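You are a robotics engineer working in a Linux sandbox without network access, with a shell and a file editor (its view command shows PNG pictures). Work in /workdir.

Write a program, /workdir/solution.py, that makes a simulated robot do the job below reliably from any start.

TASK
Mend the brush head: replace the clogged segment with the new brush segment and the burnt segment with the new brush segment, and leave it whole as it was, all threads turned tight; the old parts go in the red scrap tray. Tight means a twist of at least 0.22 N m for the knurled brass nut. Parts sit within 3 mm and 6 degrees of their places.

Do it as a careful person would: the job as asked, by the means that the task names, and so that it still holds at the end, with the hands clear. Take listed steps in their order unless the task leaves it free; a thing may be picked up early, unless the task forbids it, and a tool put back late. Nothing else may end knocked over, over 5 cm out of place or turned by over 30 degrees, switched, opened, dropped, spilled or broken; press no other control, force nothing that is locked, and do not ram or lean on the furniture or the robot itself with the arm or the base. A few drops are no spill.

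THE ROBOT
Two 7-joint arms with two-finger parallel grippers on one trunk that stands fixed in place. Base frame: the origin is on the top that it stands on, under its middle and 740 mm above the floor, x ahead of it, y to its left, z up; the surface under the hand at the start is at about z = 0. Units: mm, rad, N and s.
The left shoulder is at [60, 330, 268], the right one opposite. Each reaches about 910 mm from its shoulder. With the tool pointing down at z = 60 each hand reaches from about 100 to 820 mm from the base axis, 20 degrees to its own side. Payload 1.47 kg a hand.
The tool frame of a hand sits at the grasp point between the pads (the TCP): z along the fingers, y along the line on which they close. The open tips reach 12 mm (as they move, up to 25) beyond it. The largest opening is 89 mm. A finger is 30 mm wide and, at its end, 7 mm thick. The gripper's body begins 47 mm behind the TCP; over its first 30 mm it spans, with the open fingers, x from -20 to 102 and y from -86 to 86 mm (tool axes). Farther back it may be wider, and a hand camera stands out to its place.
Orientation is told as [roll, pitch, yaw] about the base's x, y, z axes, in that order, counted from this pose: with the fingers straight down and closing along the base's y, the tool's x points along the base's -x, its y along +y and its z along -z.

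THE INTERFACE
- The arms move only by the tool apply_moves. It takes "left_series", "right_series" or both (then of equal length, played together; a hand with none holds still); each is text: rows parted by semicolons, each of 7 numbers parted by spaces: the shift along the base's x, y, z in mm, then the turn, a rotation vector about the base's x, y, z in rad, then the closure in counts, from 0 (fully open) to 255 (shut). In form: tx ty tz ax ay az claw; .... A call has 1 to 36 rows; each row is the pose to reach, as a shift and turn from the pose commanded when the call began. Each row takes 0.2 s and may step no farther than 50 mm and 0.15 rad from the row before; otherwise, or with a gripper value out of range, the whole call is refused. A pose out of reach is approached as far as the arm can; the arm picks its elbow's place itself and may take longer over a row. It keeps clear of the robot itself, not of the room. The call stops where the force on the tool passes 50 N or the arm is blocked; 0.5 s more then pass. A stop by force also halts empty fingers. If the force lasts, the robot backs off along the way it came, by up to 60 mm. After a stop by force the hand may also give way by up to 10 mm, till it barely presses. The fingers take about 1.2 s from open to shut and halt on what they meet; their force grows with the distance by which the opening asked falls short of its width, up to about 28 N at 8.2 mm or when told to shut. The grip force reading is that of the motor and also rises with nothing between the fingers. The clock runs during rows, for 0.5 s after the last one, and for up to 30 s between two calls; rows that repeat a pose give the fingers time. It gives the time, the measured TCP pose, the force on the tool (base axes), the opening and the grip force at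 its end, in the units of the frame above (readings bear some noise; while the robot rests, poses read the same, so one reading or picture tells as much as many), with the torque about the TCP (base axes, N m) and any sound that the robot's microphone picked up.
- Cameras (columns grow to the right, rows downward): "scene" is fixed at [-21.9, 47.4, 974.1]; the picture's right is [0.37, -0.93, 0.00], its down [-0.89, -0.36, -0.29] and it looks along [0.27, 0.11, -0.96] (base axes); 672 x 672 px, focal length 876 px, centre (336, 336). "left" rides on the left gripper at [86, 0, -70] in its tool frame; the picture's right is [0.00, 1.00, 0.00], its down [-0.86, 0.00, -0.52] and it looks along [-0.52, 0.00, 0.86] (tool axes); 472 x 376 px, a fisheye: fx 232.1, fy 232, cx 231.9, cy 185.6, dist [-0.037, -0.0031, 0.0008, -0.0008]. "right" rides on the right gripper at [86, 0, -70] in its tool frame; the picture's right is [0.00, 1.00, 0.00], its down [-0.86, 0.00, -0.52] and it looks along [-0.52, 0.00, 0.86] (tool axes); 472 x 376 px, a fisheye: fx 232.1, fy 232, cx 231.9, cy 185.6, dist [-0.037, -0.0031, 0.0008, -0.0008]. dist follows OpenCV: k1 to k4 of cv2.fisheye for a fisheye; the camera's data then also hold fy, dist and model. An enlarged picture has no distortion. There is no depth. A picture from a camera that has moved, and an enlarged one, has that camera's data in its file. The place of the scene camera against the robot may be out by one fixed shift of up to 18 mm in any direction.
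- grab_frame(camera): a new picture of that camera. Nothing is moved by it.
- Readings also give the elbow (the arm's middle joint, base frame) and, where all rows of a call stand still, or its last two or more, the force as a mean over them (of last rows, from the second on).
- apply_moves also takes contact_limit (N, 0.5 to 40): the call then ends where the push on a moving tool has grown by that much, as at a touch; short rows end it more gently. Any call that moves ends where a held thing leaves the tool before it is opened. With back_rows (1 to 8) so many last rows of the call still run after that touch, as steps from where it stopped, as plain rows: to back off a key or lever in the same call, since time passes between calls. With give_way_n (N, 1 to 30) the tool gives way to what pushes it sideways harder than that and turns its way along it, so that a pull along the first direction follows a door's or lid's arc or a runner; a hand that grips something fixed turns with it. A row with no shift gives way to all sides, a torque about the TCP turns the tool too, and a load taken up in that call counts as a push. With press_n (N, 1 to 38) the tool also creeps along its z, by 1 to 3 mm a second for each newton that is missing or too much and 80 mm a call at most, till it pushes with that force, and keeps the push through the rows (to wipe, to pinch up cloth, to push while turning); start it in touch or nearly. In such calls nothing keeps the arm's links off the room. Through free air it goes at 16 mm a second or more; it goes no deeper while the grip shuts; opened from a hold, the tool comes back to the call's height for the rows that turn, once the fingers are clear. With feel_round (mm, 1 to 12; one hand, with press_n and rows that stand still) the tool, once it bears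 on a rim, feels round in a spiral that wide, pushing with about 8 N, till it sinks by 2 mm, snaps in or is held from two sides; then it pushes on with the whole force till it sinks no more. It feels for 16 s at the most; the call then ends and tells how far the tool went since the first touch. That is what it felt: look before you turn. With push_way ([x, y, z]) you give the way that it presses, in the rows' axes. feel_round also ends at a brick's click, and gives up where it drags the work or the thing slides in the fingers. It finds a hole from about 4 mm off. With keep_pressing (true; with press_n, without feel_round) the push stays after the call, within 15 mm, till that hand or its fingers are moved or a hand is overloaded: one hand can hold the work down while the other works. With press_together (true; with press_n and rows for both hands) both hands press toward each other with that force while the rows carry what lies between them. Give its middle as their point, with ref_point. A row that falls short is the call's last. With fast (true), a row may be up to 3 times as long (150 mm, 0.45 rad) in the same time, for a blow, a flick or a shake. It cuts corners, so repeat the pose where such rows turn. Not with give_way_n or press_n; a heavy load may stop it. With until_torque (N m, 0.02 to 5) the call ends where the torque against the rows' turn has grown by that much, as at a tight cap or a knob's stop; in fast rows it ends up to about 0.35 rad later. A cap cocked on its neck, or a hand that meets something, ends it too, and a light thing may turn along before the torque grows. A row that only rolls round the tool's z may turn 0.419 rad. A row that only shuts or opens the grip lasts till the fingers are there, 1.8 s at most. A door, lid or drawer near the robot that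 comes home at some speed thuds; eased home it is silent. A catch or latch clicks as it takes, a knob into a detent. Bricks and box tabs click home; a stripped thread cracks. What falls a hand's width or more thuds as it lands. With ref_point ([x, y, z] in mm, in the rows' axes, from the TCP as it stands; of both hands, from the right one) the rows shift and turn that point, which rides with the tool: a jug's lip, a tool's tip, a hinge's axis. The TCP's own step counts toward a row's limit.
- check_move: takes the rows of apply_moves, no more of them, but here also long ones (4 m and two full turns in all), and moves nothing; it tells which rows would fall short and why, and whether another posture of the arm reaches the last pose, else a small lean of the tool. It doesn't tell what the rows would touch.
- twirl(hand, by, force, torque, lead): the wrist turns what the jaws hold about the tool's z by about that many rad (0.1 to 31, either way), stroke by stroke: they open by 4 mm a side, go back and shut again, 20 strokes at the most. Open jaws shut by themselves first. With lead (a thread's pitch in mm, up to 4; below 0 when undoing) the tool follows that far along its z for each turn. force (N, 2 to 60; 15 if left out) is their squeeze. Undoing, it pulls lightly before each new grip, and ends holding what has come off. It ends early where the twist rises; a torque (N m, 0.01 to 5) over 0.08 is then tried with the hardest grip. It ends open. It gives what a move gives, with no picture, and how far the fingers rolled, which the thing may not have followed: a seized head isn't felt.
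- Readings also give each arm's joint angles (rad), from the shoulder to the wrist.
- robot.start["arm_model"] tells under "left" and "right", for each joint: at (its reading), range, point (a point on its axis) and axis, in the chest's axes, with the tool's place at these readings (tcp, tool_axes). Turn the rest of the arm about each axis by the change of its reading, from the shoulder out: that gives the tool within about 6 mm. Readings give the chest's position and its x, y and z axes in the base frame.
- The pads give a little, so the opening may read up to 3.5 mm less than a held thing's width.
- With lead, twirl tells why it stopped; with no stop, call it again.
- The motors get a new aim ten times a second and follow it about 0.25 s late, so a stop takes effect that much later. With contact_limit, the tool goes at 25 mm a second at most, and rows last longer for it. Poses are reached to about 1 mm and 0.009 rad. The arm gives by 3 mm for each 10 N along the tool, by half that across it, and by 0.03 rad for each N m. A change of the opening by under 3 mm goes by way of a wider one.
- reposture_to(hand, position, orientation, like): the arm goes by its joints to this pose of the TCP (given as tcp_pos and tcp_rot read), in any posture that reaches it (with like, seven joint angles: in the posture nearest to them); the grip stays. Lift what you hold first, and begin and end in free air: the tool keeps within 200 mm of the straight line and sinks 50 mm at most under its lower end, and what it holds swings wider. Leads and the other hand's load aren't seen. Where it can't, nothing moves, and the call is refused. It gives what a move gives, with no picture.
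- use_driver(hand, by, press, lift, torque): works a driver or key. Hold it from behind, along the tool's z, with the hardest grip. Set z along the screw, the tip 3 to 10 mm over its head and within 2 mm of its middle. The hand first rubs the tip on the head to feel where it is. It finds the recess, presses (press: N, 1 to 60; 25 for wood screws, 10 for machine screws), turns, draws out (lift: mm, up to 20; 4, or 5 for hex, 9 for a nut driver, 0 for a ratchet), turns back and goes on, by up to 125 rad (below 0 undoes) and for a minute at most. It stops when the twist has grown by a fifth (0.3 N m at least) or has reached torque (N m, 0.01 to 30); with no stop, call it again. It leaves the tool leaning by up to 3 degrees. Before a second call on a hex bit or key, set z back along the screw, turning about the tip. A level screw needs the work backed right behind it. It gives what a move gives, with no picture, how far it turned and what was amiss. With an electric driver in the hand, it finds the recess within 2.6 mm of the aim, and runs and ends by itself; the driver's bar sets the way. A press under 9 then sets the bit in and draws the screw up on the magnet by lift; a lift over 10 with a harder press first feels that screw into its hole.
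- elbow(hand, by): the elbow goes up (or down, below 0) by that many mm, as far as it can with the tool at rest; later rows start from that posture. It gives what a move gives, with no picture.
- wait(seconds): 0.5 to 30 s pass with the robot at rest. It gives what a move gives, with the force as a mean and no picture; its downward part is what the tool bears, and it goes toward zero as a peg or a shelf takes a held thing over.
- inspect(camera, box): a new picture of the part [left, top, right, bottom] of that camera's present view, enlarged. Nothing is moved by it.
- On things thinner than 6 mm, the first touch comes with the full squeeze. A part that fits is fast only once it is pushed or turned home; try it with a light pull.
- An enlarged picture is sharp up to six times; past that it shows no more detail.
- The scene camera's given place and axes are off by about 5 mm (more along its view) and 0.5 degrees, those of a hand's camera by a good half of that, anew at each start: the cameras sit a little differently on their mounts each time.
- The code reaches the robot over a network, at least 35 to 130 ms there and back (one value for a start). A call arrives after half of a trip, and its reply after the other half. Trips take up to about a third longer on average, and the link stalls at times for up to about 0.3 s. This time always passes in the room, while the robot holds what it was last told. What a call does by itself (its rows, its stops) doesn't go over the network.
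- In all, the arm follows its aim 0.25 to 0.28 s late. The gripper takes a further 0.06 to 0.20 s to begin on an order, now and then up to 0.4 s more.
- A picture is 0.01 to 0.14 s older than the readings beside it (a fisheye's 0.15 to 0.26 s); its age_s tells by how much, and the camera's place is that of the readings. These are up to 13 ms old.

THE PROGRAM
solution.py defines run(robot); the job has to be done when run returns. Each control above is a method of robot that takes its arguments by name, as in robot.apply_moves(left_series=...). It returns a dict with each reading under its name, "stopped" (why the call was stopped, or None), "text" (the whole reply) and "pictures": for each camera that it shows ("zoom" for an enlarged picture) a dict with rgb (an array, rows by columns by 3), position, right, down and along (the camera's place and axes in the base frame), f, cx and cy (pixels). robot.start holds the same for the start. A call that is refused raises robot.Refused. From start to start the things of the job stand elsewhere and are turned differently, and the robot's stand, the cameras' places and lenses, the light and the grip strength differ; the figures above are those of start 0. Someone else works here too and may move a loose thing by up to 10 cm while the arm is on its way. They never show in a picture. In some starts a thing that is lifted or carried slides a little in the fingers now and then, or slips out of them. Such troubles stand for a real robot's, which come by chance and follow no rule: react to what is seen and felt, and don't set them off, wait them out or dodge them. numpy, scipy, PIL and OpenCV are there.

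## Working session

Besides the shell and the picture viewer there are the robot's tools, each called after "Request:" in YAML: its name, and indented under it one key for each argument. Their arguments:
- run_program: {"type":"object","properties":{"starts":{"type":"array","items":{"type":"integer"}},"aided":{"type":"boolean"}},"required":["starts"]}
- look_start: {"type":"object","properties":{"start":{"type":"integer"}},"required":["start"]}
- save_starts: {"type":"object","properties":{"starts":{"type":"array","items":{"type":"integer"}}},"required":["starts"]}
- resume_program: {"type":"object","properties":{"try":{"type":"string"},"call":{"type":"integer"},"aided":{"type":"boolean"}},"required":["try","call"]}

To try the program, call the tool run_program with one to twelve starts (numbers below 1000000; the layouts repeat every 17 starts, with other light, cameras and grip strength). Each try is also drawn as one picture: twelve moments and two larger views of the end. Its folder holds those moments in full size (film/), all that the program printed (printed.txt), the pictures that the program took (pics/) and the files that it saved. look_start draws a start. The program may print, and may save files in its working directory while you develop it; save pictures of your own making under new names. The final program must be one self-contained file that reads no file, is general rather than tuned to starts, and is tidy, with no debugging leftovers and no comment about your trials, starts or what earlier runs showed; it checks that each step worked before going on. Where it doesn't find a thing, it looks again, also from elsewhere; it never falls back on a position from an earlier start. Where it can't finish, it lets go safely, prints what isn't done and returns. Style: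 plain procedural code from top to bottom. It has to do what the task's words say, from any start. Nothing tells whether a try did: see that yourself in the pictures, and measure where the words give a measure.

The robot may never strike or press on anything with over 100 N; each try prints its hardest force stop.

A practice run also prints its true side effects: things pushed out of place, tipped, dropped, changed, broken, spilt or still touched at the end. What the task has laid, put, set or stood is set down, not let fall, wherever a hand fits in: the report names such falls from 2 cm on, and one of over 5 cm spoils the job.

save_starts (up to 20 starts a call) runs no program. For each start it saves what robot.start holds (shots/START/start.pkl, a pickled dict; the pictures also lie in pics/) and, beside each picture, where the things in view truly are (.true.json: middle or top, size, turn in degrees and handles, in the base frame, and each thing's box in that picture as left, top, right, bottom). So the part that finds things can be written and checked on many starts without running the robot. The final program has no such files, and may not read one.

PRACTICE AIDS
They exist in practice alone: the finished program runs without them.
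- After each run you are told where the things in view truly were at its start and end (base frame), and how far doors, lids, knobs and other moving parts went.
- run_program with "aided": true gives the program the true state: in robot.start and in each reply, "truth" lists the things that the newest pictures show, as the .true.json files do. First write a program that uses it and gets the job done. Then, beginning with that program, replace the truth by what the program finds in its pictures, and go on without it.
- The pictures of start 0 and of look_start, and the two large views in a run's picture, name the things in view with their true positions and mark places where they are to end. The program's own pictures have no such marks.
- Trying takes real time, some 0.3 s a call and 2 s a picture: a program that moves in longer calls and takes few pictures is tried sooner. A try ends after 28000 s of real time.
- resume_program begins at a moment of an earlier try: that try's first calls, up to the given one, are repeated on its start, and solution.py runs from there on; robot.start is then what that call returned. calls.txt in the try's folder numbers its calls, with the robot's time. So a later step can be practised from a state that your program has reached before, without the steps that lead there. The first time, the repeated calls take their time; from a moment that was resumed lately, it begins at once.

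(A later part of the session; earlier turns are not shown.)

```bash
cd /workdir; sed -n 930,1290p solution.py
```

```text
SLANT, PLAY, SHIFTS = 0.95, 13, (0, -6, 6, -11, 11)


def plain_grip(part):
    """The hand's frame in the part's frame when it holds it from straight above."""
    return frame(at((0, 0), part["hold"]))


def held_plainly(part):
    """Whether the hand that works on the head holds the round part by its middle, from straight above."""
    return state["hand"] == state["main"] and part["grip"][2, 2] > 0.99 and np.hypot(*part["grip"][:2, 3]) < 5


def in_order(part):
    return upright(part) and part["place"] != "astray"


def grips(part):
    """Ways to hold a part, as (cost, grip); a segment is best held with the camera on its toe's side."""
    if part["place"] == "astray":
        return [(up / 8, frame(at((0, 0), 0.56 * part["top"] + 25 + up, yaw)))
                for yaw in YAWS[::2] for up in ((0,) if part["round"] else (0, 8, 16, 24))]
    if upright(part) and part["round"]:
        return [(2.5 * bool(shift) + 0.1 * abs(shift), frame(at(shift * unit(yaw), part["hold"], yaw)))
                for yaw in YAWS[::3] for shift in SHIFTS]
    if upright(part):
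        ways = product(np.arange(4) * np.pi / 2, (0, -0.12, -0.25, 0.15, 0.3), (0, -8, 8, -15, 15), (0, 7, 14))
        return [(2.0 * any((side, lean, shift)) + 4 * abs(lean) + 0.06 * abs(shift) + 0.007 * higher ** 2,
                 frame(at(shift * unit(side), part["hold"] - 12 + higher, side, lean)) @ frame(at((0, 0), 12)))
                for side, lean, shift, higher in ways]
    # A fallen part is taken from straight above, or aslant from its top's side to be set down a quarter turn nearer upright.
    top, middle = turn_of(part["pose"][3:])[:, 2], middle_of(part, part["pose"])
    if top[2] < -0.7:
        yaws, z, back = part["pose"][5] + YAWS[::3 if part["round"] else 12], middle[2] + 22, 13
    else:
        yaws, z, back = np.arctan2(top[1], top[0]) + YAWS[::24], max(29.0, middle[2] + 12), 16
    options = [(5.0 + 0.2 * abs(shift), at(middle[:2] + shift * unit(yaw), z, yaw)) for yaw in yaws for shift in SHIFTS]
    options += [(0.0, at(middle[:2] + back * unit(yaw), z, yaw, SLANT)) for yaw in yaws
                if not part["worn"] and (part["name"] == "washer" or top[:2] @ unit(yaw) > -0.5)]
    return [(cost, np.linalg.inv(frame(part["pose"])) @ frame(pose)) for cost, pose in options]


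def holding_at(part, pose, grip=None):
    """Where the hand is when the part in it is at the pose."""
    return pose_of(frame(pose) @ (part["grip"] if grip is None else grip))


def resting(part, xy, z, yaw):
    """The held part's pose when it is set down on a level surface."""
    return pose_of(frame(at(xy, z, yaw)) @ part["rest"])


def close_on(part, grip):
    """Shut the fingers; True if the part is between them. Notes which way up it will be set down."""
    jaws(0)
    part["scores"] = 0.0
    if abs(reading("opening") - part["width"]) > (4 if in_order(part) else 22):
        jaws(max(reading("opening"), part["width"]) + PLAY)
        return False
    rest = np.eye(4)
    if not upright(part):
        rest = frame(at((0, 0), 0, 0, SLANT - np.pi / 2 if aim()[4] > SLANT / 2 else 0.0)) @ np.linalg.inv(grip)
        corners = placed(corners_of(part), pose_of(rest))
        rest[:3, 3] -= [*corners[:, :2].mean(axis=0), corners[:, 2].min()]
    part.update(grip=grip, rest=rest, place="hand", pinch=float(reading("opening")), spoilt=[])
    state["held"] = part
    return True


def let_go(part, place, pose):
    state["held"] = None
    part.update(place=place, pose=at(pose, pose[2]) if part["round"] else pose.copy(), known=True)
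    part["fallen"] = not np.allclose(part["rest"], np.eye(4))
    jaws(part["pinch"] + PLAY)
    rise()


def look_closely(part, xy, reach):
    return go_to_view(xy, 170) and locate(part, close_up(np.r_[xy[:2], 25], 100 + reach / 4), xy, reach)


def search(part):
    """Look for a loose part round its last place: close by first, then from higher up and from other sides."""
    rise()
    jaws(FULL_OPENING)
    if look_closely(part, part["pose"], 120):
        return True
    for z, turn in ((260, np.pi), (380, np.pi / 2), (380, np.pi)):
        if go_to_view(part["pose"], z, turn):
            places = [middle_of(part, pose) for _, pose, _ in sightings(part, photo(), part["pose"], 1.3 * z)]
            if any(look_closely(part, xy, 50) for xy in places[:3]):
                return True
    return False


def go_to_grip(part):
    """Go over the part and open the jaws as far as there is room; returns the grip, or None if there is none."""
    least = part["width"] + (7 if in_order(part) or part["round"] else 30 if part["place"] == "astray" else 18)
    options = []
    for cost, grip in grips(part):
        cost += sum(1.5 * (abs(grip[:3, 1] @ bad[:3, 1]) > 0.9) + 1.5 * np.allclose(grip, bad) for bad in part["spoilt"])
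        options.append((cost, holding_at(part, part["pose"], grip), grip))
    pose, grip = go_to_best(options, least, part)
    if pose is not None:
        jaws(least + np.clip(2 * clearance(pose, least, obstacles(part)), 0, 6 if in_order(part) else 12))
    return grip


def take(part, grip):
    """Go straight down round the part and shut the fingers; True if it is between them."""
    goal = holding_at(part, part["pose"], grip)
    if feel(goal[2] + 0.5, 5.0, 8) and measured()[2] > goal[2] + 3:
        return False
    settle(goal, 0.6)
    return close_on(part, grip)


def pick_from_bench(part, hand):
    """Take a loose part, with this hand if it can, else with the other; it is seen anew just before the grip."""
    hands = [hand, OTHER[hand], hand]
    for _ in range(10):
        use(hands[0])
        part["known"] = part["known"] or search(part)
        grip = go_to_grip(part) if part["known"] else None
        if grip is None:
            hands.pop(0)
            if hands:
                continue
            break
        move_z(90)
        planned = holding_at(part, part["pose"], grip)
        part["known"] = locate(part, close_up(middle_of(part, part["pose"]), 85), part["pose"], 70)
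        goal = holding_at(part, part["pose"], grip)
        if part["known"] and gap(goal, planned) < 10 and np.abs(wrap(goal[3:] - planned[3:])).max() < 0.3:
            move(at_height(goal, 90))
            if take(part, grip):
                return
            part["spoilt"].append(grip)
            part["known"] = False
    raise HemmedIn(f"the {part['name']} could not be found and picked up")


def pick_from_head(part):
    for _ in range(3):
        grip = go_to_grip(part)
        if grip is None:
            raise OutOfReach(f"the hand cannot get at the {part['name']}")
        move_z(BRISTLE_TOP + 30)
        if take(part, grip):
            return
        part["spoilt"].append(grip)
    raise Dropped(f"the {part['name']} could not be gripped in its seat")


def comes_free():
    """Pull lightly at what is in the jaws."""
    z = aim()[2]
    if feel(z + 5, 6.0) or measured()[2] < z + 2.7:
        move_z(z)
        return False
    return True


def pick_astray(part):
    """Take a part that lies anyhow on the head; the fingers go down round its middle as far as they get."""
    spoilt, disc = part["spoilt"], state["clamp"][-1]
    on_disc = disc["place"] == "head" and gap(part["pose"], disc["pose"]) < 58 and part["pose"][2] < 76
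    grip = None if is_small(part) and (on_disc or len(spoilt) > 1) else go_to_grip(part)
    if grip is None:
        raise HemmedIn(f"the hand cannot get at the {part['name']}")
    if feel(middle_of(part, part["pose"])[2] + 13, 4.0, 36):
        play([aim() + [0, 0, 1.5, 0, 0, 0]])
    if not close_on(part, np.linalg.inv(frame(part["pose"])) @ frame(measured())) or not comes_free():
        part["spoilt"] = [*spoilt, grip]
        raise Dropped(f"the {part['name']} did not come off the head")


def lower(part, pose, place):
    """Set the held part down gently at the pose; False if it meets something on the way."""
    goal = holding_at(part, pose)
    move_z(goal[2] + 68)
    feel(goal[2] - 25, 4.0, 41)
    if measured()[2] > goal[2] + 16:
        rise()
        return False
    let_go(part, place, pose)
    return True


def lay_aside(part, next_hand):
    """Set the held part on a free spot, turned so that next_hand can take it with the plain grip."""
    spots, things = free_spots(part, (state["hand"], next_hand)), obstacles(part)
    _, next_grip = min(grips({**part, "pose": pose_of(part["rest"])}), key=lambda option: option[0])
    any_side = part["round"] and abs(part["rest"][2, 2]) > 0.9
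    for _ in range(3):
        options = []
        for cost, xy in spots:
            for yaw in YAWS[::4]:
                pose = resting(part, xy, 0, yaw)
                again = holding_at(part, pose, next_grip)
                awkward = max(0, abs(wrist(again, next_hand)) - 1.8) + max(0, 6 - clearance(again, 50, things))
                options.append((cost + 3 * awkward * (not any_side), holding_at(part, pose), pose))
        _, pose = go_to_best(options, part["width"] + PLAY, part)
        if pose is None:
            break
        if lower(part, pose, "bench"):
            return True
        spots = [(cost, xy) for cost, xy in spots if gap(xy, pose) > 90]
    raise Trouble(f"no free spot was found for the {part['name']}")


def follow_tray():
    """Look at the tray again and note where it and what lies in it are now; True if it has stayed put."""
    before = state["tray"]
    pose = find_tray(photo(), before, 220)
    for turn in (0.0, np.pi):
        if pose is None and go_to_view(before, 380, turn):
            pose = find_tray(photo(), before, 300)
    if pose is None:
        raise Trouble("the scrap tray was not found again")
    pose[5] = before[5] + wrap(2 * (pose[5] - before[5])) / 2
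    state["tray"] = pose
    for part in state["parts"]:
        if part["place"] == "tray":
            part["pose"] = pose_of(frame(pose) @ np.linalg.inv(frame(before)) @ frame(part["pose"]))
    return gap(pose, before) < 12 and abs(pose[5] - before[5]) < 0.15


def over_red(picture, pose):
    """Whether the picture shows the tray rather than the mat round this place."""
    pixels = project(picture, placed(ring(32, TRAY_FLOOR), at(pose, 0)))[None]
    red, mat = (sample(picture["maps"][colour], pixels).mean() for colour in ("red", "mat"))
    return red > 0.25 and mat < 0.1


def scrap(part):
    """Set the held part in the tray; if this hand cannot reach there, lay it aside for the other."""
    for _ in range(4):
        options = []
        for x, y, yaw in [(x, y, k * np.pi / 2) for x in (-36, 36) for y in (-12, 0, 12) for k in range(4)]:
            local = frame(resting(part, (x, y) + 6 * unit(yaw), TRAY_FLOOR, yaw))
            pose = pose_of(frame(state["tray"]) @ local)
            crowded = sum(max(0, 58 - gap(pose, other["pose"])) for other in state["parts"] if other["place"] == "tray")
            options.append((abs(y) / 20 + crowded, holding_at(part, pose), local))
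        _, local = go_to_best(options, part["width"] + PLAY, part)
        if local is None:
            return lay_aside(part, OTHER[state["hand"]])
        if follow_tray() and aim()[2] < 300:
            pose = pose_of(frame(state["tray"]) @ local)
            move(at_height(holding_at(part, pose), TRAVEL_HEIGHT))
            if lower(part, pose, "tray"):
                picture = photo()
                if not locate(part, picture, pose, 40) or not over_red(picture, part["pose"]):
                    part.update(place="bench", known=False)
                return True
    raise Trouble(f"the {part['name']} could not be set in the tray")


# ---------------------------------------------------------------- work on the head
def seat_segment(part):
    """Set the held segment in its pocket; False if it had to be laid aside for a new grip."""
    pocket = part["seat"]
    if state["hand"] == state["main"] and np.allclose(part["grip"][:2], np.eye(4)[:2]):
        # It first stands with its toe on the platter: that tells how high it sits in the fingers, a picture the rest.
        rest = at(pocket[:2] - 8 * unit(pocket[5]), PLATTER_TOP, pocket[5])
        go_over_head(holding_at(part, rest))
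        for _ in range(3):
            move(holding_at(part, rest) + [0, 0, 18, 0, 0, 0])
            feel(holding_at(part, rest)[2] - 5, 3.0)
            touch = measured()
            picture = close_up(rest[:3] - [*20 * unit(pocket[5]), 0], 40)
            foot, _, agree = fit_edges([picture], [(FOOT, "darkness", "dark")], rest, [0, 1], (8, 4, 2, 1))
            if agree < 0.15 or touch[2] > holding_at(part, rest)[2] + 14:
                break
            goal = at(touch[:2] + pocket[:2] - foot[:2], touch[2] + 3, pocket[5])
            move_z(goal[2])
            move(goal)
            settle(goal, 0.4)
            feel(touch[2] - 10, 8.0)
            if measured()[2] > touch[2] - 4.5:
                feel_round()
                feel(touch[2] - 10, 8.0)
            if measured()[2] < touch[2] - 4.5:
                let_go(part, "head", pocket)
                return True
            move_z(touch[2] + 18)
    lay_aside(part, state["main"])
    return False


def centre_over_stud(part, z, angle):
    """Hold the round part over the stud, by where a picture shows it in the fingers; returns the hand's pose for z."""
    pose = at(state["head"], z, with_wrist(state["head"], 0, angle)[5] - pose_of(part["grip"])[5])
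    go_over_head(holding_at(part, pose))
    height = BRISTLE_TOP + 12 + part["hold"]
    move_z(height)
    if part["name"] != "washer":
        guess = pose_of(frame(measured()) @ np.linalg.inv(part["grip"]))
        picture = close_up(guess, part["radius"] + 22)
        seen, _, agree = fit_edges([picture], [part["outline"]], guess, [0, 1, 2], (7, 4, 2, 1))
        if agree > 0.3:
            part["grip"] = np.linalg.inv(frame(seen)) @ frame(measured())
    goal = holding_at(part, pose)
    move(at_height(goal, height))
    settle(at_height(goal, height), 0.4)
    return goal


def put_on_stud(part):
    """Slide the disc or the washer down the stud; False if it had to be laid aside for a new grip."""
    if held_plainly(part):
        goal = centre_over_stud(part, part["home"], 0.0)
        for _ in range(4):
            feel(goal[2] - 4, 5.0)
            if gap(measured(), goal) > 5:
                break
            if measured()[2] < goal[2] + (9 if part["name"] == "washer" else 3.5):
                let_go(part, "head", part["seat"])
                if not sits(part):
                    raise Dropped(f"the {part['name']} does not lie in its place")
                return True
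            feel_round()
    lay_aside(part, state["main"])
    return False


def roll(angle, step, **options):
    """Turn the hand about the stud, rising or sinking with the thread; positive undoes."""
    start, count = aim(), int(abs(angle) / step) + 1
    change = np.array([0, 0, THREAD_PITCH / (2 * np.pi), 0, 0, 1]) * angle
    return play([start + change * (k + 1) / count for k in range(count)], **options)


def regrip_nut(nut, angle):
    """Open, wind the wrist to the angle and grip the nut on the stud again."""
    state["held"] = None
    jaws(nut["width"] + PLAY)
    goal = with_wrist(state["head"], nut["pose"][2] + nut["hold"], angle)
    play(path(aim(), goal, np.arange(1, 15) / 14))
    settle(goal, 1.0)
    if not close_on(nut, plain_grip(nut)):
        raise Trouble("the nut is not between the fingers")
    nut["place"] = "head"


def turn_nut(nut, angle, step, limit):
    """One stroke; returns why it stopped early, or None."""
    before = wrist(aim())
    stop = roll(angle, step, until_torque=limit)
    nut["pose"][2] += (wrist(aim()) - before) * THREAD_PITCH / (2 * np.pi)
    return stop


def undo_nut(nut):
    go_over_head(with_wrist(state["head"], nut["pose"][2] + nut["hold"], -WRIST_RANGE))
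    jaws(nut["width"] + PLAY)
    move_z(BRISTLE_TOP + 30)
    if feel(nut["pose"][2] + nut["hold"], 6.0):
        raise Trouble("the fingers met something on their way down to the nut")
    for _ in range(14):
        regrip_nut(nut, -WRIST_RANGE)
```

```bash
cd /workdir; sed -n 1290,1630p solution.py; ls runs | tail -15
```

```text
        regrip_nut(nut, -WRIST_RANGE)
        turn_nut(nut, 2 * WRIST_RANGE, 0.38, 0.45)
        if nut["pose"][2] > STUD_TOP - 2 and comes_free():
            nut.update(place="hand", grip=plain_grip(nut))
            return
        nut["pose"][2] = min(nut["pose"][2], STUD_TOP + 1)
    raise Trouble("the nut does not come off")


def start_nut(nut):
    """Turn the held nut onto the thread's first turn; False if it had to be laid aside for a new grip."""
    if held_plainly(nut):
        for again in range(3):
            goal = centre_over_stud(nut, STUD_TOP, WRIST_RANGE)
            feel(goal[2] - 10, 4.0)
            if again or measured()[2] > goal[2] + 3:
                feel_round()
                feel(aim()[2] - 7, 4.0)
            move_z(aim()[2] - 1)
            nut["pose"] = at(state["head"], STUD_TOP)
            turn_nut(nut, -2 * WRIST_RANGE, 0.25, 0.2)
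            if not comes_free():
                state["held"], nut["place"] = None, "head"
                return True
    lay_aside(nut, state["main"])
    return False


def twist():
    """Turn on in small steps; the twist that the nut then takes, from the higher half of the readings."""
    readings = []
    for _ in range(8):
        play([aim() - [0, 0, 0, 0, 0, 0.06]])
        readings.append(reading("wrist_torque")[2])
    return np.mean(sorted(readings)[4:])


def tighten_nut(nut):
    """Run the nut down until it bears, then turn on until the fingers slide round it; returns the twist."""
    twists = []
    for _ in range(20):
        regrip_nut(nut, WRIST_RANGE if not twists else 1.0)
        if twists:
            roll(-1.3, 0.07, until_torque=0.6)
        elif not turn_nut(nut, -2 * WRIST_RANGE, 0.3, 0.15):
            nut["pose"][2] = max(nut["pose"][2], nut["home"])
            continue
        twists = [*twists, twist()]
        if twists[-1] < 0.4 * TIGHT_TWIST:
            twists = []
        elif len(twists) > 2 and max(twists[1:]) > TIGHT_TWIST:
            let_go(nut, "head", nut["seat"])
            return max(twists)
    raise Trouble("the nut does not turn tight")


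def look_at_head(angle, z=175):
    use(state["main"])
    go_over_head(with_wrist(state["head"], z, angle))
    jaws(FULL_OPENING)
    return close_up(np.r_[state["head"][:2], 60], 125)


def measure_pockets():
    """With the disc off, the pockets' rims show exactly how the head is turned."""
    model = [(placed(POCKET, at(POCKET_RADIUS * unit(a), 0, a)), "darkness", "dark") for a in np.arange(6) * np.pi / 3]
    for angle in (0.0, 1.5, -1.5):
        pose, _, agree = fit_edges([look_at_head(angle)], model, state["head"], [0, 1, 5], (4, 2, 1.5, 1))
        if agree > 0.2 and gap(pose, state["head"]) < 2:
            state["head"][5] = pose[5]
            for part in state["parts"]:
                if not part["round"] and part["seat"] is not None:
                    part["seat"] = pocket_pose(round((part["seat"][5] - pose[5]) * 3 / np.pi))
                    part["pose"] = part["seat"].copy() if part["place"] == "head" else part["pose"]
            return
    raise Trouble("the pockets' rims could not be made out")


def check_segments():
    yaws, orange = state["head"][5] + np.arange(6) * np.pi / 3, np.zeros(6)
    for angle in (0.0, 1.5, -1.5):
        orange = np.maximum(orange, bristle_tops(look_at_head(angle), "orange", yaws))
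        if orange.min() > 0.4:
            return
    raise Trouble("not every pocket holds a good segment")


def sits(part):
    """Whether a picture shows the round part on the stud, at its height."""
    for angle in (wrist(aim()), 0.8, -0.8):
        seen, _, agree = fit_edges([look_at_head(angle)], [part["outline"]], part["seat"], [2], (4, 2, 1))
        if agree > 0.3 and abs(seen[2] - part["home"]) < 2.5:
            return True
    return False


# ---------------------------------------------------------------- the job
def look_on_head(part):
    """If a part that has got away lies on the head, note where."""
    middle = find_on_head(part, [look_at_head(angle, 185) for angle in (2.1, 0.0, -2.1)])
    if middle is not None:
        pose = at(middle, middle[2] - 0.56 * part["top"])
        if part["seat"] is not None and gap(pose, part["seat"]) < 7 and pose[2] < part["home"] + 13:
            part.update(place="head", pose=at_height(part["seat"], STUD_TOP - 1 if is_nut(part) else part["home"]))
        else:
            part.update(place="astray", pose=pose)


def go_after(part):
    """Let the fingers go from a part that has got away; it counts as lying on the bench unless seen on the head."""
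    state["held"] = None
    part.update(place="bench", known=False, fallen=True, pose=at(measured(), 0), scores=0.0)
    pause(1.0)
    jaws(max(reading("opening"), part["width"] + PLAY))
    # A worn segment looks much like a shadow on the platter, so for it the bench is searched first.
    part["known"] = part["worn"] and search(part)
    if not part["known"] and gap(part["pose"], state["head"]) < 190:
        look_on_head(part)


def clear_way(part):
    """Lay aside the clamp or the neighbour that hides a part or keeps the fingers from it; False if there is none."""
    disc, place = state["clamp"][-1], "head" if part["place"] == "astray" else "bench"
    near = [other for other in state["parts"] if other is not part and other["place"] == place
            and gap(other["pose"], part["pose"]) < other["radius"] + part["radius"] + 25]
    part["spoilt"] = []
    if is_small(part) and disc["place"] == "head" and not part["known"]:
        take_off_clamp()
        part["pose"] = disc["pose"].copy()
    elif near and (part["known"] or place == "head" and is_small(part)):
        deliver(min(near, key=lambda other: gap(other["pose"], part["pose"])), put_by)
    else:
        return False
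    if not part["known"]:
        part["place"] = "bench"
        look_on_head(part)
    return True


def recover(part, trouble):
    """Make good what went wrong with the part, so that it can be picked up anew."""
    if isinstance(trouble, Dropped):
        print(f"Looking again, as {trouble}.")
        go_after(part)
    elif isinstance(trouble, HemmedIn):
        print(f"Making room, as {trouble}.")
        if not clear_way(part):
            raise Trouble(str(trouble))
    else:
        print(f"Taking up a new posture, as {trouble}.")
        if part["place"] == "hand":
            put_by(part)
        state["held"] = None
        jaws(max(reading("opening"), part["width"] + PLAY))
        take_turn(state["hand"])


def deliver(part, put, hand=None):
    """Pick the part up wherever it is and call put(part), until that tells of success."""
    trouble = None
    for _ in range(16):
        try:
            if trouble:
                recover(part, trouble)
                trouble = None
            if part["place"] in ("head", "astray"):
                use(state["main"])
            if part["place"] == "astray":
                pick_astray(part)
                put_by(part)
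                part.update(known=False, fallen=True)
            if part["place"] == "head":
                (undo_nut if is_nut(part) else pick_from_head)(part)
            elif part["place"] == "bench":
                pick_from_bench(part, hand or state["main"])
            if put(part):
                return
        except (Dropped, HemmedIn, OutOfReach, state["robot"].Refused) as error:
            trouble = error
            if isinstance(error, HemmedIn) and part["round"]:
                put = put_by
    raise Trouble(f"the {part['name']} did not get to its place")


def put_by(part):
    return lay_aside(part, state["main"])


def take_off_clamp():
    for part in state["clamp"]:
        if part["place"] == "head":
            deliver(part, put_by)
    measure_pockets()


def put_together():
    """Segments, disc, washer and nut go on in that order; what has to come off again meanwhile goes on anew."""
    order = [part for part in state["parts"] if not part["round"] and part["seat"] is not None] + state["clamp"][::-1]
    for _ in range(16):
        part = next(part for part in order if part["place"] != "head")
        if part is state["clamp"][-1]:
            check_segments()
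        deliver(part, start_nut if is_nut(part) else put_on_stud if part["round"] else seat_segment)
        if all(part["place"] == "head" for part in order):
            return
    raise Trouble("disc, washer and nut did not all get back on the stud")


def throw_out(part, hand=None):
    """Get a worn segment off the head and, if that can be done now, into the tray."""
    try:
        deliver(part, scrap, hand)
    except Trouble as trouble:
        if part["place"] != "bench":
            raise
        print(f"Going on, although {trouble}.")


def find_bench():
    """Find the head roughly, and choose the hand that has all of it in easy reach."""
    place = find_head([prepared(picture, None if name == "scene" else name)
                       for name, picture in state["robot"].start["pictures"].items()])
    for joint in (2.4, 1.2, -1.2):
        if place is None:
            for hand in SHOULDER:
                state["hand"] = hand
                climb(400)
                swing(bearing(measured()), 240, 540, MIRROR[hand] * joint)
            place = find_head([photo(camera) for camera in ("scene", "left", "right")])
    if place is None:
        raise Trouble("the brush head was not found")
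    state["head"] = at(place, 0)
    state["main"] = min(SHOULDER, key=lambda hand: abs(span(place, hand) - 420) + 500 * (span(place, hand) < 275))


def survey():
    """Measure the head, and with it how the camera sits on the hand; find the tray, the spares and free room.

    Returns what the pockets hold, and the spare segments."""
    take_turn(state["main"])
    wide = [photo()]
    move(with_wrist(aim(), 420, np.pi / 2))
    wide.append(photo())
    place = find_head(wide)
    if place is None:
        raise Trouble("the brush head is not seen from above")
    state["head"] = at(place, 0)
    model = [(PLATTER, "brightness", "grey"), (DISC + [0, 0, 54], "blueness", "blue"), (NUT + [0, 0, 80], "redness", "brass")]
    state["head"], _, _ = fit_edges(wide, model[:1], state["head"], [0, 1], (16, 8, 4))
    state["tray"] = None
    close = [look_at_head(angle, 165) for angle in (2.1, 0.0, -2.1)]
    state["head"], state["mount"][state["main"]], agree = fit_edges(close, model, state["head"], [0, 1], (10, 6, 3, 1.5, 1), np.zeros(6))
    if agree < 0.3:
        raise Trouble("the head's outline could not be made out")
    names = name_segments(wide)
    spares = []
    for side in (0.0, 0.45, -0.45, None):
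        for picture in wide:
            if state["tray"] is None:
                state["tray"] = find_tray(picture, state["head"], 480)
            for _, pose, _ in sightings({**KINDS["good segment"], "fallen": False}, picture, state["head"], 480):
                if all(gap(pose, spare["pose"]) > 30 for spare in spares):
                    spares.append(new_part("good segment", pose, "bench"))
        if state["tray"] is not None and len(spares) >= 2:
            map_bench(wide)
            return names, spares
        if side is not None:
            climb(420)
            for angle in (-np.pi / 2, np.pi / 2):
                move(with_wrist(SHOULDER[state["hand"]] + 330 * unit(bearing(state["head"]) + side), 500, angle))
                wide.append(photo())
    raise Trouble("the scrap tray was not found" if state["tray"] is None else "two spare segments were not found")


def mend(to_do):
    find_bench()
    names, spares = survey()
    segments = [new_part(name, pocket_pose(index), "head") for index, name in enumerate(names)]
    state["clamp"] = [new_part(name, at(state["head"], KINDS[name]["home"]), "head")
                      for name in ("brass nut", "washer", "clamp disc")]
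    take_off_clamp()
    to_do.pop(0)

    worn = [segments[names.index(name)] for name in ("clogged segment", "burnt segment")]
    for part in worn:
        throw_out(part)
        spare = min((other for other in spares if other["place"] == "bench"), key=lambda other: gap(other["pose"], part["seat"]))
        spare["seat"], part["seat"] = part["seat"], None
        deliver(spare, seat_segment)
        to_do.pop(0)

    put_together()
    print(f"The nut is tight, with a twist of {tighten_nut(state['clamp'][0]):.2f} N m.")
    if not sits(state["clamp"][0]):
        raise Trouble("the nut does not sit at its height")
    to_do.pop(0)

    for part in worn * 2:
        if part["place"] != "tray":
            throw_out(part, min(SHOULDER, key=lambda hand: abs(span(state["tray"], hand) - 430)))
    if any(part["place"] != "tray" for part in worn):
        raise Trouble("an old segment is not in the tray")
    to_do.pop(0)


def attempt(step, *arguments):
    try:
        step(*arguments)
    except (Trouble, state["robot"].Refused) as trouble:
        print(f"While standing back: {trouble}.")


def stand_back():
    """Set down whatever is still in the hand, and lift the hand clear."""
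    part = state["held"]
    if part and part["place"] == "hand":
        attempt(lay_aside, part, state["hand"])
        if state["held"]:
            attempt(feel, part["hold"] - 5)
    state["held"] = None
    attempt(jaws, np.clip(reading("opening") + 12, 50, FULL_OPENING))
    attempt(climb, 300)


def run(robot):
    state.update(robot=robot, reply=robot.start, held=None, parts=[], aim={}, way_out=[],
                 map_centre=np.zeros(2), margin=np.full((1, 1), MAP_HALF),
                 gains={camera: white_balance(picture["rgb"]) for camera, picture in robot.start["pictures"].items()},
                 claw={hand: 0 for hand in SHOULDER}, mount={hand: np.zeros(6) for hand in SHOULDER})
    for hand in SHOULDER:
        state["hand"] = hand
        set_aim(measured())
    to_do = ["take off nut, washer and clamp disc", "replace the clogged segment", "replace the burnt segment",
             "put disc, washer and nut back and turn the nut tight", "put the old segments in the scrap tray"]
    try:
        mend(to_do)
    except (Trouble, robot.Refused) as trouble:
        print(f"Stopped: {trouble}. Not done: {'; '.join(to_do)}.")
    finally:
        stand_back()
036_start6011
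036_start6012
037_start6007
038_start102
038_start103
038_start104
038_start105
038_start106
038_start107
038_start108
038_start109
038_start110
038_start111
038_start112
038_start113
```

View /workdir/runs/038_start102/film.png

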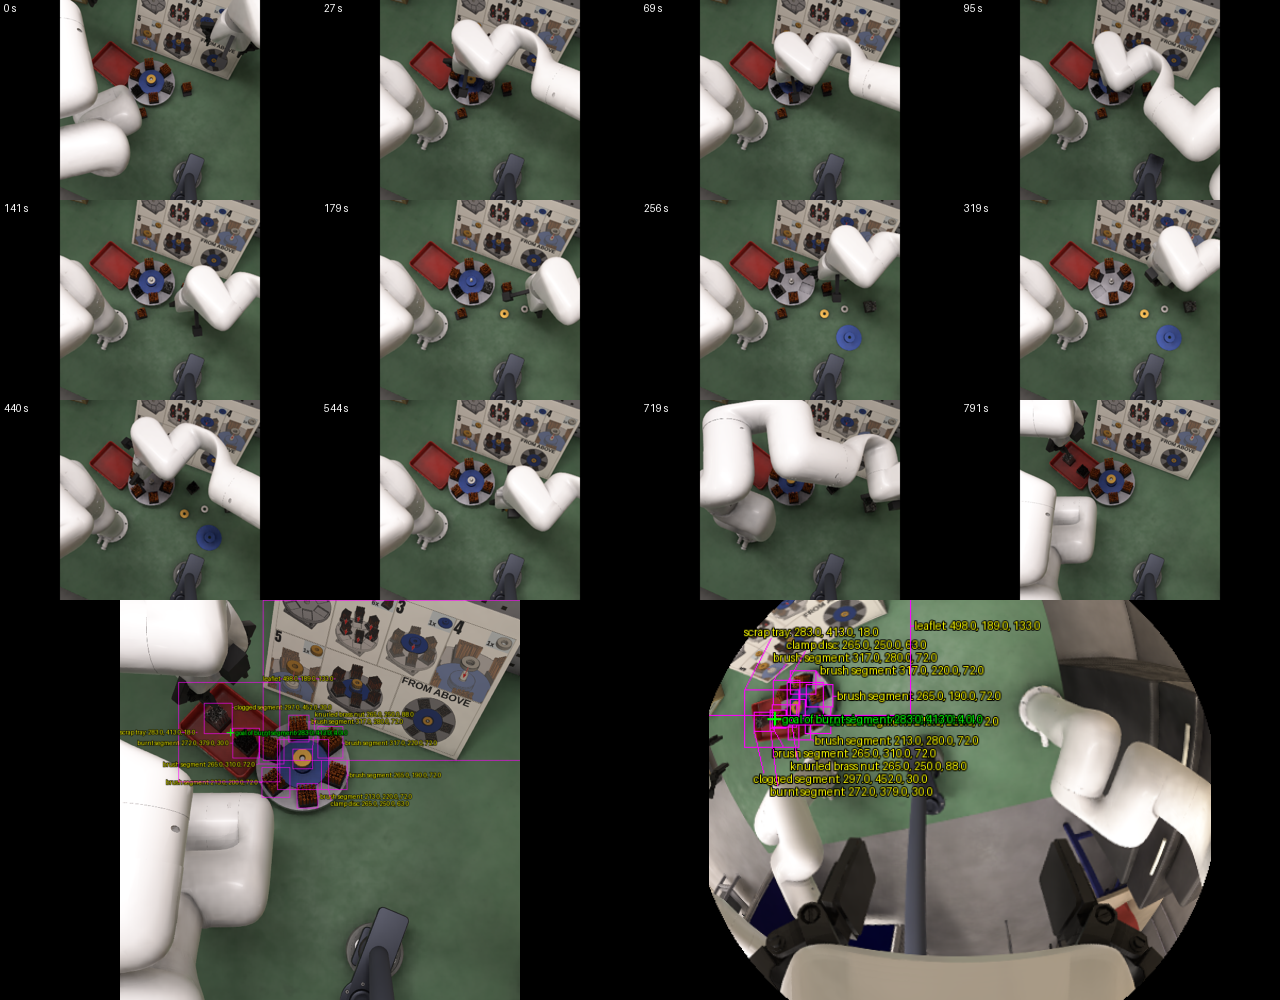

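Request:
run_program:
  starts: [114,115,116,117,118]

```text
start 114: the program ran to its end; ended at 688 s after 374 calls; force stops 0; side effects: none; picture: runs/039_start114/film.png
truly, at the start (base frame, mm): brush segment middle [223.0, -116.0, 26.0], turned 132.0 degrees; brush segment middle [422.0, -115.0, 72.0], turned 15.0 degrees; brush segment middle [380.0, -73.0, 72.0], turned 75.0 degrees; brush segment middle [322.0, -88.0, 72.0], turned 135.0 degrees; brush segment middle [422.0, -275.0, 26.0], turned -179.0 degrees; brush segment middle [349.0, -189.0, 72.0], turned -105.0 degrees; clamp disc middle [364.0, -131.0, 63.0], turned -45.0 degrees; steel washer middle [364.0, -131.0, 76.0], turned -45.0 degrees; knurled brass nut middle [364.0, -131.0, 88.0], turned -45.0 degrees; clogged segment middle [407.0, -173.0, 72.0], turned -45.0 degrees; burnt segment middle [306.0, -146.0, 72.0], turned -165.0 degrees; red scrap tray top [223.0, 39.0, 4.0], turned -45.0 degrees; scrap tray middle [223.0, 39.0, 18.0], turned -45.0 degrees; leaflet middle [576.0, -12.0, 133.0], turned -44.0 degrees
truly, at the end (base frame, mm): brush segment middle [306.0, -146.0, 72.0], turned -164.0 degrees; brush segment middle [422.0, -115.0, 72.0], turned 16.0 degrees; brush segment middle [380.0, -73.0, 72.0], turned 76.0 degrees; brush segment middle [322.0, -89.0, 72.0], turned 136.0 degrees; brush segment middle [406.0, -173.0, 72.0], turned -44.0 degrees; brush segment middle [349.0, -189.0, 72.0], turned -104.0 degrees; clamp disc middle [365.0, -131.0, 63.0], turned -34.0 degrees; steel washer middle [364.0, -131.0, 76.0], turned -48.0 degrees; knurled brass nut middle [364.0, -131.0, 88.0], turned 33.0 degrees; clogged segment middle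 [199.0, 63.0, 30.0], turned -45.0 degrees; burnt segment middle [246.0, 14.0, 30.0], turned -45.0 degrees; red scrap tray top [223.0, 39.0, 4.0], turned -45.0 degrees; leaflet middle [576.0, -12.0, 133.0], turned -44.0 degrees; scrap tray middle [223.0, 39.0, 18.0], turned -45.0 degrees
The nut is tight, with a twist of 0.33 N m.

start 115: the program ran to its end; ended at 681 s after 371 calls; force stops 0; side effects: none; picture: runs/039_start115/film.png
truly, at the start (base frame, mm): brush segment middle [303.0, 198.0, 26.0], turned -162.0 degrees; brush segment middle [415.0, 38.0, 72.0], turned -75.0 degrees; brush segment middle [457.0, 80.0, 72.0], turned -15.0 degrees; brush segment middle [442.0, 138.0, 72.0], turned 45.0 degrees; brush segment middle [283.0, -59.0, 26.0], turned 70.0 degrees; brush segment middle [342.0, 111.0, 72.0], turned 165.0 degrees; clamp disc middle [400.0, 95.0, 63.0], turned -135.0 degrees; knurled brass nut middle [400.0, 95.0, 88.0], turned -135.0 degrees; clogged segment middle [357.0, 53.0, 72.0], turned -135.0 degrees; burnt segment middle [384.0, 153.0, 72.0], turned 105.0 degrees; red scrap tray top [504.0, 213.0, 4.0], turned 150.0 degrees; leaflet middle [575.0, -80.0, 133.0], turned -135.0 degrees; scrap tray middle [504.0, 213.0, 18.0], turned 150.0 degrees
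truly, at the end (base frame, mm): brush segment middle [384.0, 153.0, 72.0], turned 105.0 degrees; brush segment middle [415.0, 38.0, 72.0], turned -74.0 degrees; brush segment middle [457.0, 80.0, 72.0], turned -14.0 degrees; brush segment middle [442.0, 138.0, 72.0], turned 46.0 degrees; brush segment middle [357.0, 53.0, 72.0], turned -134.0 degrees; brush segment middle [342.0, 111.0, 72.0], turned 166.0 degrees; clamp disc middle [400.0, 95.0, 63.0], turned -127.0 degrees; steel washer middle [400.0, 95.0, 76.0], turned -133.0 degrees; knurled brass nut middle [400.0, 95.0, 88.0], turned 81.0 degrees; clogged segment middle [538.0, 193.0, 30.0], turned 150.0 degrees; burnt segment middle [475.0, 228.0, 30.0], turned -120.0 degrees; red scrap tray top [504.0, 213.0, 4.0], turned 150.0 degrees; leaflet middle [575.0, -80.0, 133.0], turned -135.0 degrees; scrap tray middle [504.0, 213.0, 18.0], turned 150.0 degrees
The nut is tight, with a twist of 0.39 N m.

start 116: the program ran to its end; ended at 830 s after 441 calls; force stops 0; side effects: none; picture: runs/039_start116/film.png
truly, at the start (base frame, mm): brush segment middle [263.0, 123.0, 26.0], turned 25.0 degrees; brush segment middle [317.0, 220.0, 72.0], turned -30.0 degrees; brush segment middle [317.0, 280.0, 72.0], turned 30.0 degrees; brush segment middle [265.0, 310.0, 72.0], turned 90.0 degrees; brush segment middle [337.0, 80.0, 26.0], turned 170.0 degrees; brush segment middle [213.0, 220.0, 72.0], turned -150.0 degrees; clamp disc middle [265.0, 250.0, 63.0], turned -90.0 degrees; steel washer middle [265.0, 250.0, 76.0], turned -90.0 degrees; knurled brass nut middle [265.0, 250.0, 88.0], turned -90.0 degrees; clogged segment middle [265.0, 190.0, 72.0], turned -90.0 degrees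; burnt segment middle [213.0, 280.0, 72.0], turned 150.0 degrees; red scrap tray top [285.0, 470.0, 4.0], turned -90.0 degrees; leaflet middle [497.0, 245.0, 133.0], turned -89.0 degrees; scrap tray middle [285.0, 470.0, 18.0], turned -90.0 degrees; thread paste tin middle [535.0, -220.0, 35.0], turned -95.0 degrees
truly, at the end (base frame, mm): brush segment middle [265.0, 190.0, 72.0], turned -89.0 degrees; brush segment middle [317.0, 220.0, 72.0], turned -29.0 degrees; brush segment middle [317.0, 280.0, 72.0], turned 31.0 degrees; brush segment middle [265.0, 310.0, 72.0], turned 91.0 degrees; brush segment middle [213.0, 280.0, 72.0], turned 151.0 degrees; brush segment middle [213.0, 220.0, 72.0], turned -149.0 degrees; clamp disc middle [265.0, 250.0, 63.0], turned -49.0 degrees; steel washer middle [265.0, 249.0, 76.0], turned -169.0 degrees; knurled brass nut middle [265.0, 250.0, 88.0], turned 162.0 degrees; clogged segment middle [288.0, 511.0, 30.0], turned -90.0 degrees; burnt segment middle [286.0, 433.0, 30.0], turned -90.0 degrees; red scrap tray top [285.0, 470.0, 4.0], turned -90.0 degrees; scrap tray middle [285.0, 470.0, 18.0], turned -90.0 degrees; leaflet middle [497.0, 245.0, 133.0], turned -89.0 degrees
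The nut is tight, with a twist of 0.35 N m.

start 117: the program ran to its end; ended at 762 s after 418 calls; force stops 0; side effects: none; picture: runs/039_start117/film.png
truly, at the start (base frame, mm): brush segment middle [122.0, 199.0, 26.0], turned 98.0 degrees; brush segment middle [317.0, 220.0, 72.0], turned -30.0 degrees; brush segment middle [317.0, 280.0, 72.0], turned 30.0 degrees; brush segment middle [265.0, 310.0, 72.0], turned 90.0 degrees; brush segment middle [155.0, 120.0, 26.0], turned 171.0 degrees; brush segment middle [213.0, 220.0, 72.0], turned -150.0 degrees; clamp disc middle [265.0, 250.0, 63.0], turned -90.0 degrees; steel washer middle [265.0, 250.0, 76.0], turned -90.0 degrees; knurled brass nut middle [265.0, 250.0, 88.0], turned -90.0 degrees; clogged segment middle [265.0, 190.0, 72.0], turned -90.0 degrees; burnt segment middle [213.0, 280.0, 72.0], turned 150.0 degrees; red scrap tray top [285.0, 470.0, 4.0], turned -90.0 degrees; leaflet middle [510.0, 299.0, 133.0], turned -92.0 degrees; scrap tray middle [285.0, 470.0, 18.0], turned -90.0 degrees; thread paste tin middle [535.0, -220.0, 35.0], turned -95.0 degrees; dust mask box middle [535.0, 730.0, 35.0], turned -84.0 degrees
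truly, at the end (base frame, mm): brush segment middle [213.0, 280.0, 72.0], turned 151.0 degrees; brush segment middle [317.0, 220.0, 72.0], turned -29.0 degrees; brush segment middle [317.0, 280.0, 72.0], turned 30.0 degrees; brush segment middle [265.0, 310.0, 72.0], turned 91.0 degrees; brush segment middle [265.0, 190.0, 72.0], turned -89.0 degrees; brush segment middle [214.0, 220.0, 72.0], turned -150.0 degrees; clamp disc middle [265.0, 250.0, 63.0], turned -87.0 degrees; steel washer middle [265.0, 251.0, 76.0], turned -12.0 degrees; knurled brass nut middle [265.0, 250.0, 88.0], turned 162.0 degrees; clogged segment middle [285.0, 515.0, 30.0], turned -90.0 degrees; burnt segment middle [285.0, 432.0, 30.0], turned -90.0 degrees; red scrap tray top [285.0, 470.0, 4.0], turned -90.0 degrees; scrap tray middle [285.0, 470.0, 18.0], turned -90.0 degrees; leaflet middle [510.0, 299.0, 133.0], turned -92.0 degrees
The nut is tight, with a twist of 0.33 N m.

start 118: the program ran to its end; ended at 650 s after 363 calls; force stops 0; side effects: none; picture: runs/039_start118/film.png
truly, at the start (base frame, mm): brush segment middle [367.0, -31.0, 26.0], turned 3.0 degrees; brush segment middle [450.0, 73.0, 72.0], turned -75.0 degrees; brush segment middle [493.0, 115.0, 72.0], turned -15.0 degrees; brush segment middle [477.0, 173.0, 72.0], turned 45.0 degrees; brush segment middle [226.0, -119.0, 26.0], turned 170.0 degrees; brush segment middle [377.0, 146.0, 72.0], turned 165.0 degrees; clamp disc middle [435.0, 131.0, 63.0], turned -135.0 degrees; steel washer middle [435.0, 131.0, 76.0], turned -135.0 degrees; knurled brass nut middle [435.0, 131.0, 88.0], turned -135.0 degrees; clogged segment middle [393.0, 88.0, 72.0], turned -135.0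 degrees; burnt segment middle [419.0, 189.0, 72.0], turned 105.0 degrees; red scrap tray top [605.0, 272.0, 4.0], turned -135.0 degrees; leaflet middle [563.0, -72.0, 133.0], turned -135.0 degrees; scrap tray middle [605.0, 272.0, 18.0], turned -135.0 degrees; thread paste tin middle [293.0, -392.0, 35.0], turned -140.0 degrees
truly, at the end (base frame, mm): brush segment middle [393.0, 89.0, 72.0], turned -134.0 degrees; brush segment middle [450.0, 73.0, 72.0], turned -74.0 degrees; brush segment middle [493.0, 115.0, 72.0], turned -14.0 degrees; brush segment middle [477.0, 173.0, 72.0], turned 46.0 degrees; brush segment middle [419.0, 188.0, 72.0], turned 106.0 degrees; brush segment middle [377.0, 146.0, 72.0], turned 166.0 degrees; clamp disc middle [435.0, 131.0, 63.0], turned -139.0 degrees; steel washer middle [435.0, 131.0, 76.0], turned -133.0 degrees; knurled brass nut middle [435.0, 131.0, 88.0], turned -25.0 degrees; clogged segment middle [576.0, 245.0, 30.0], turned -135.0 degrees; burnt segment middle [628.0, 297.0, 30.0], turned -135.0 degrees; red scrap tray top [605.0, 272.0, 4.0], turned -135.0 degrees; leaflet middle [563.0, -72.0, 133.0], turned -135.0 degrees; scrap tray middle [605.0, 272.0, 18.0], turned -135.0 degrees
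The nut is tight, with a twist of 0.39 N m.
```

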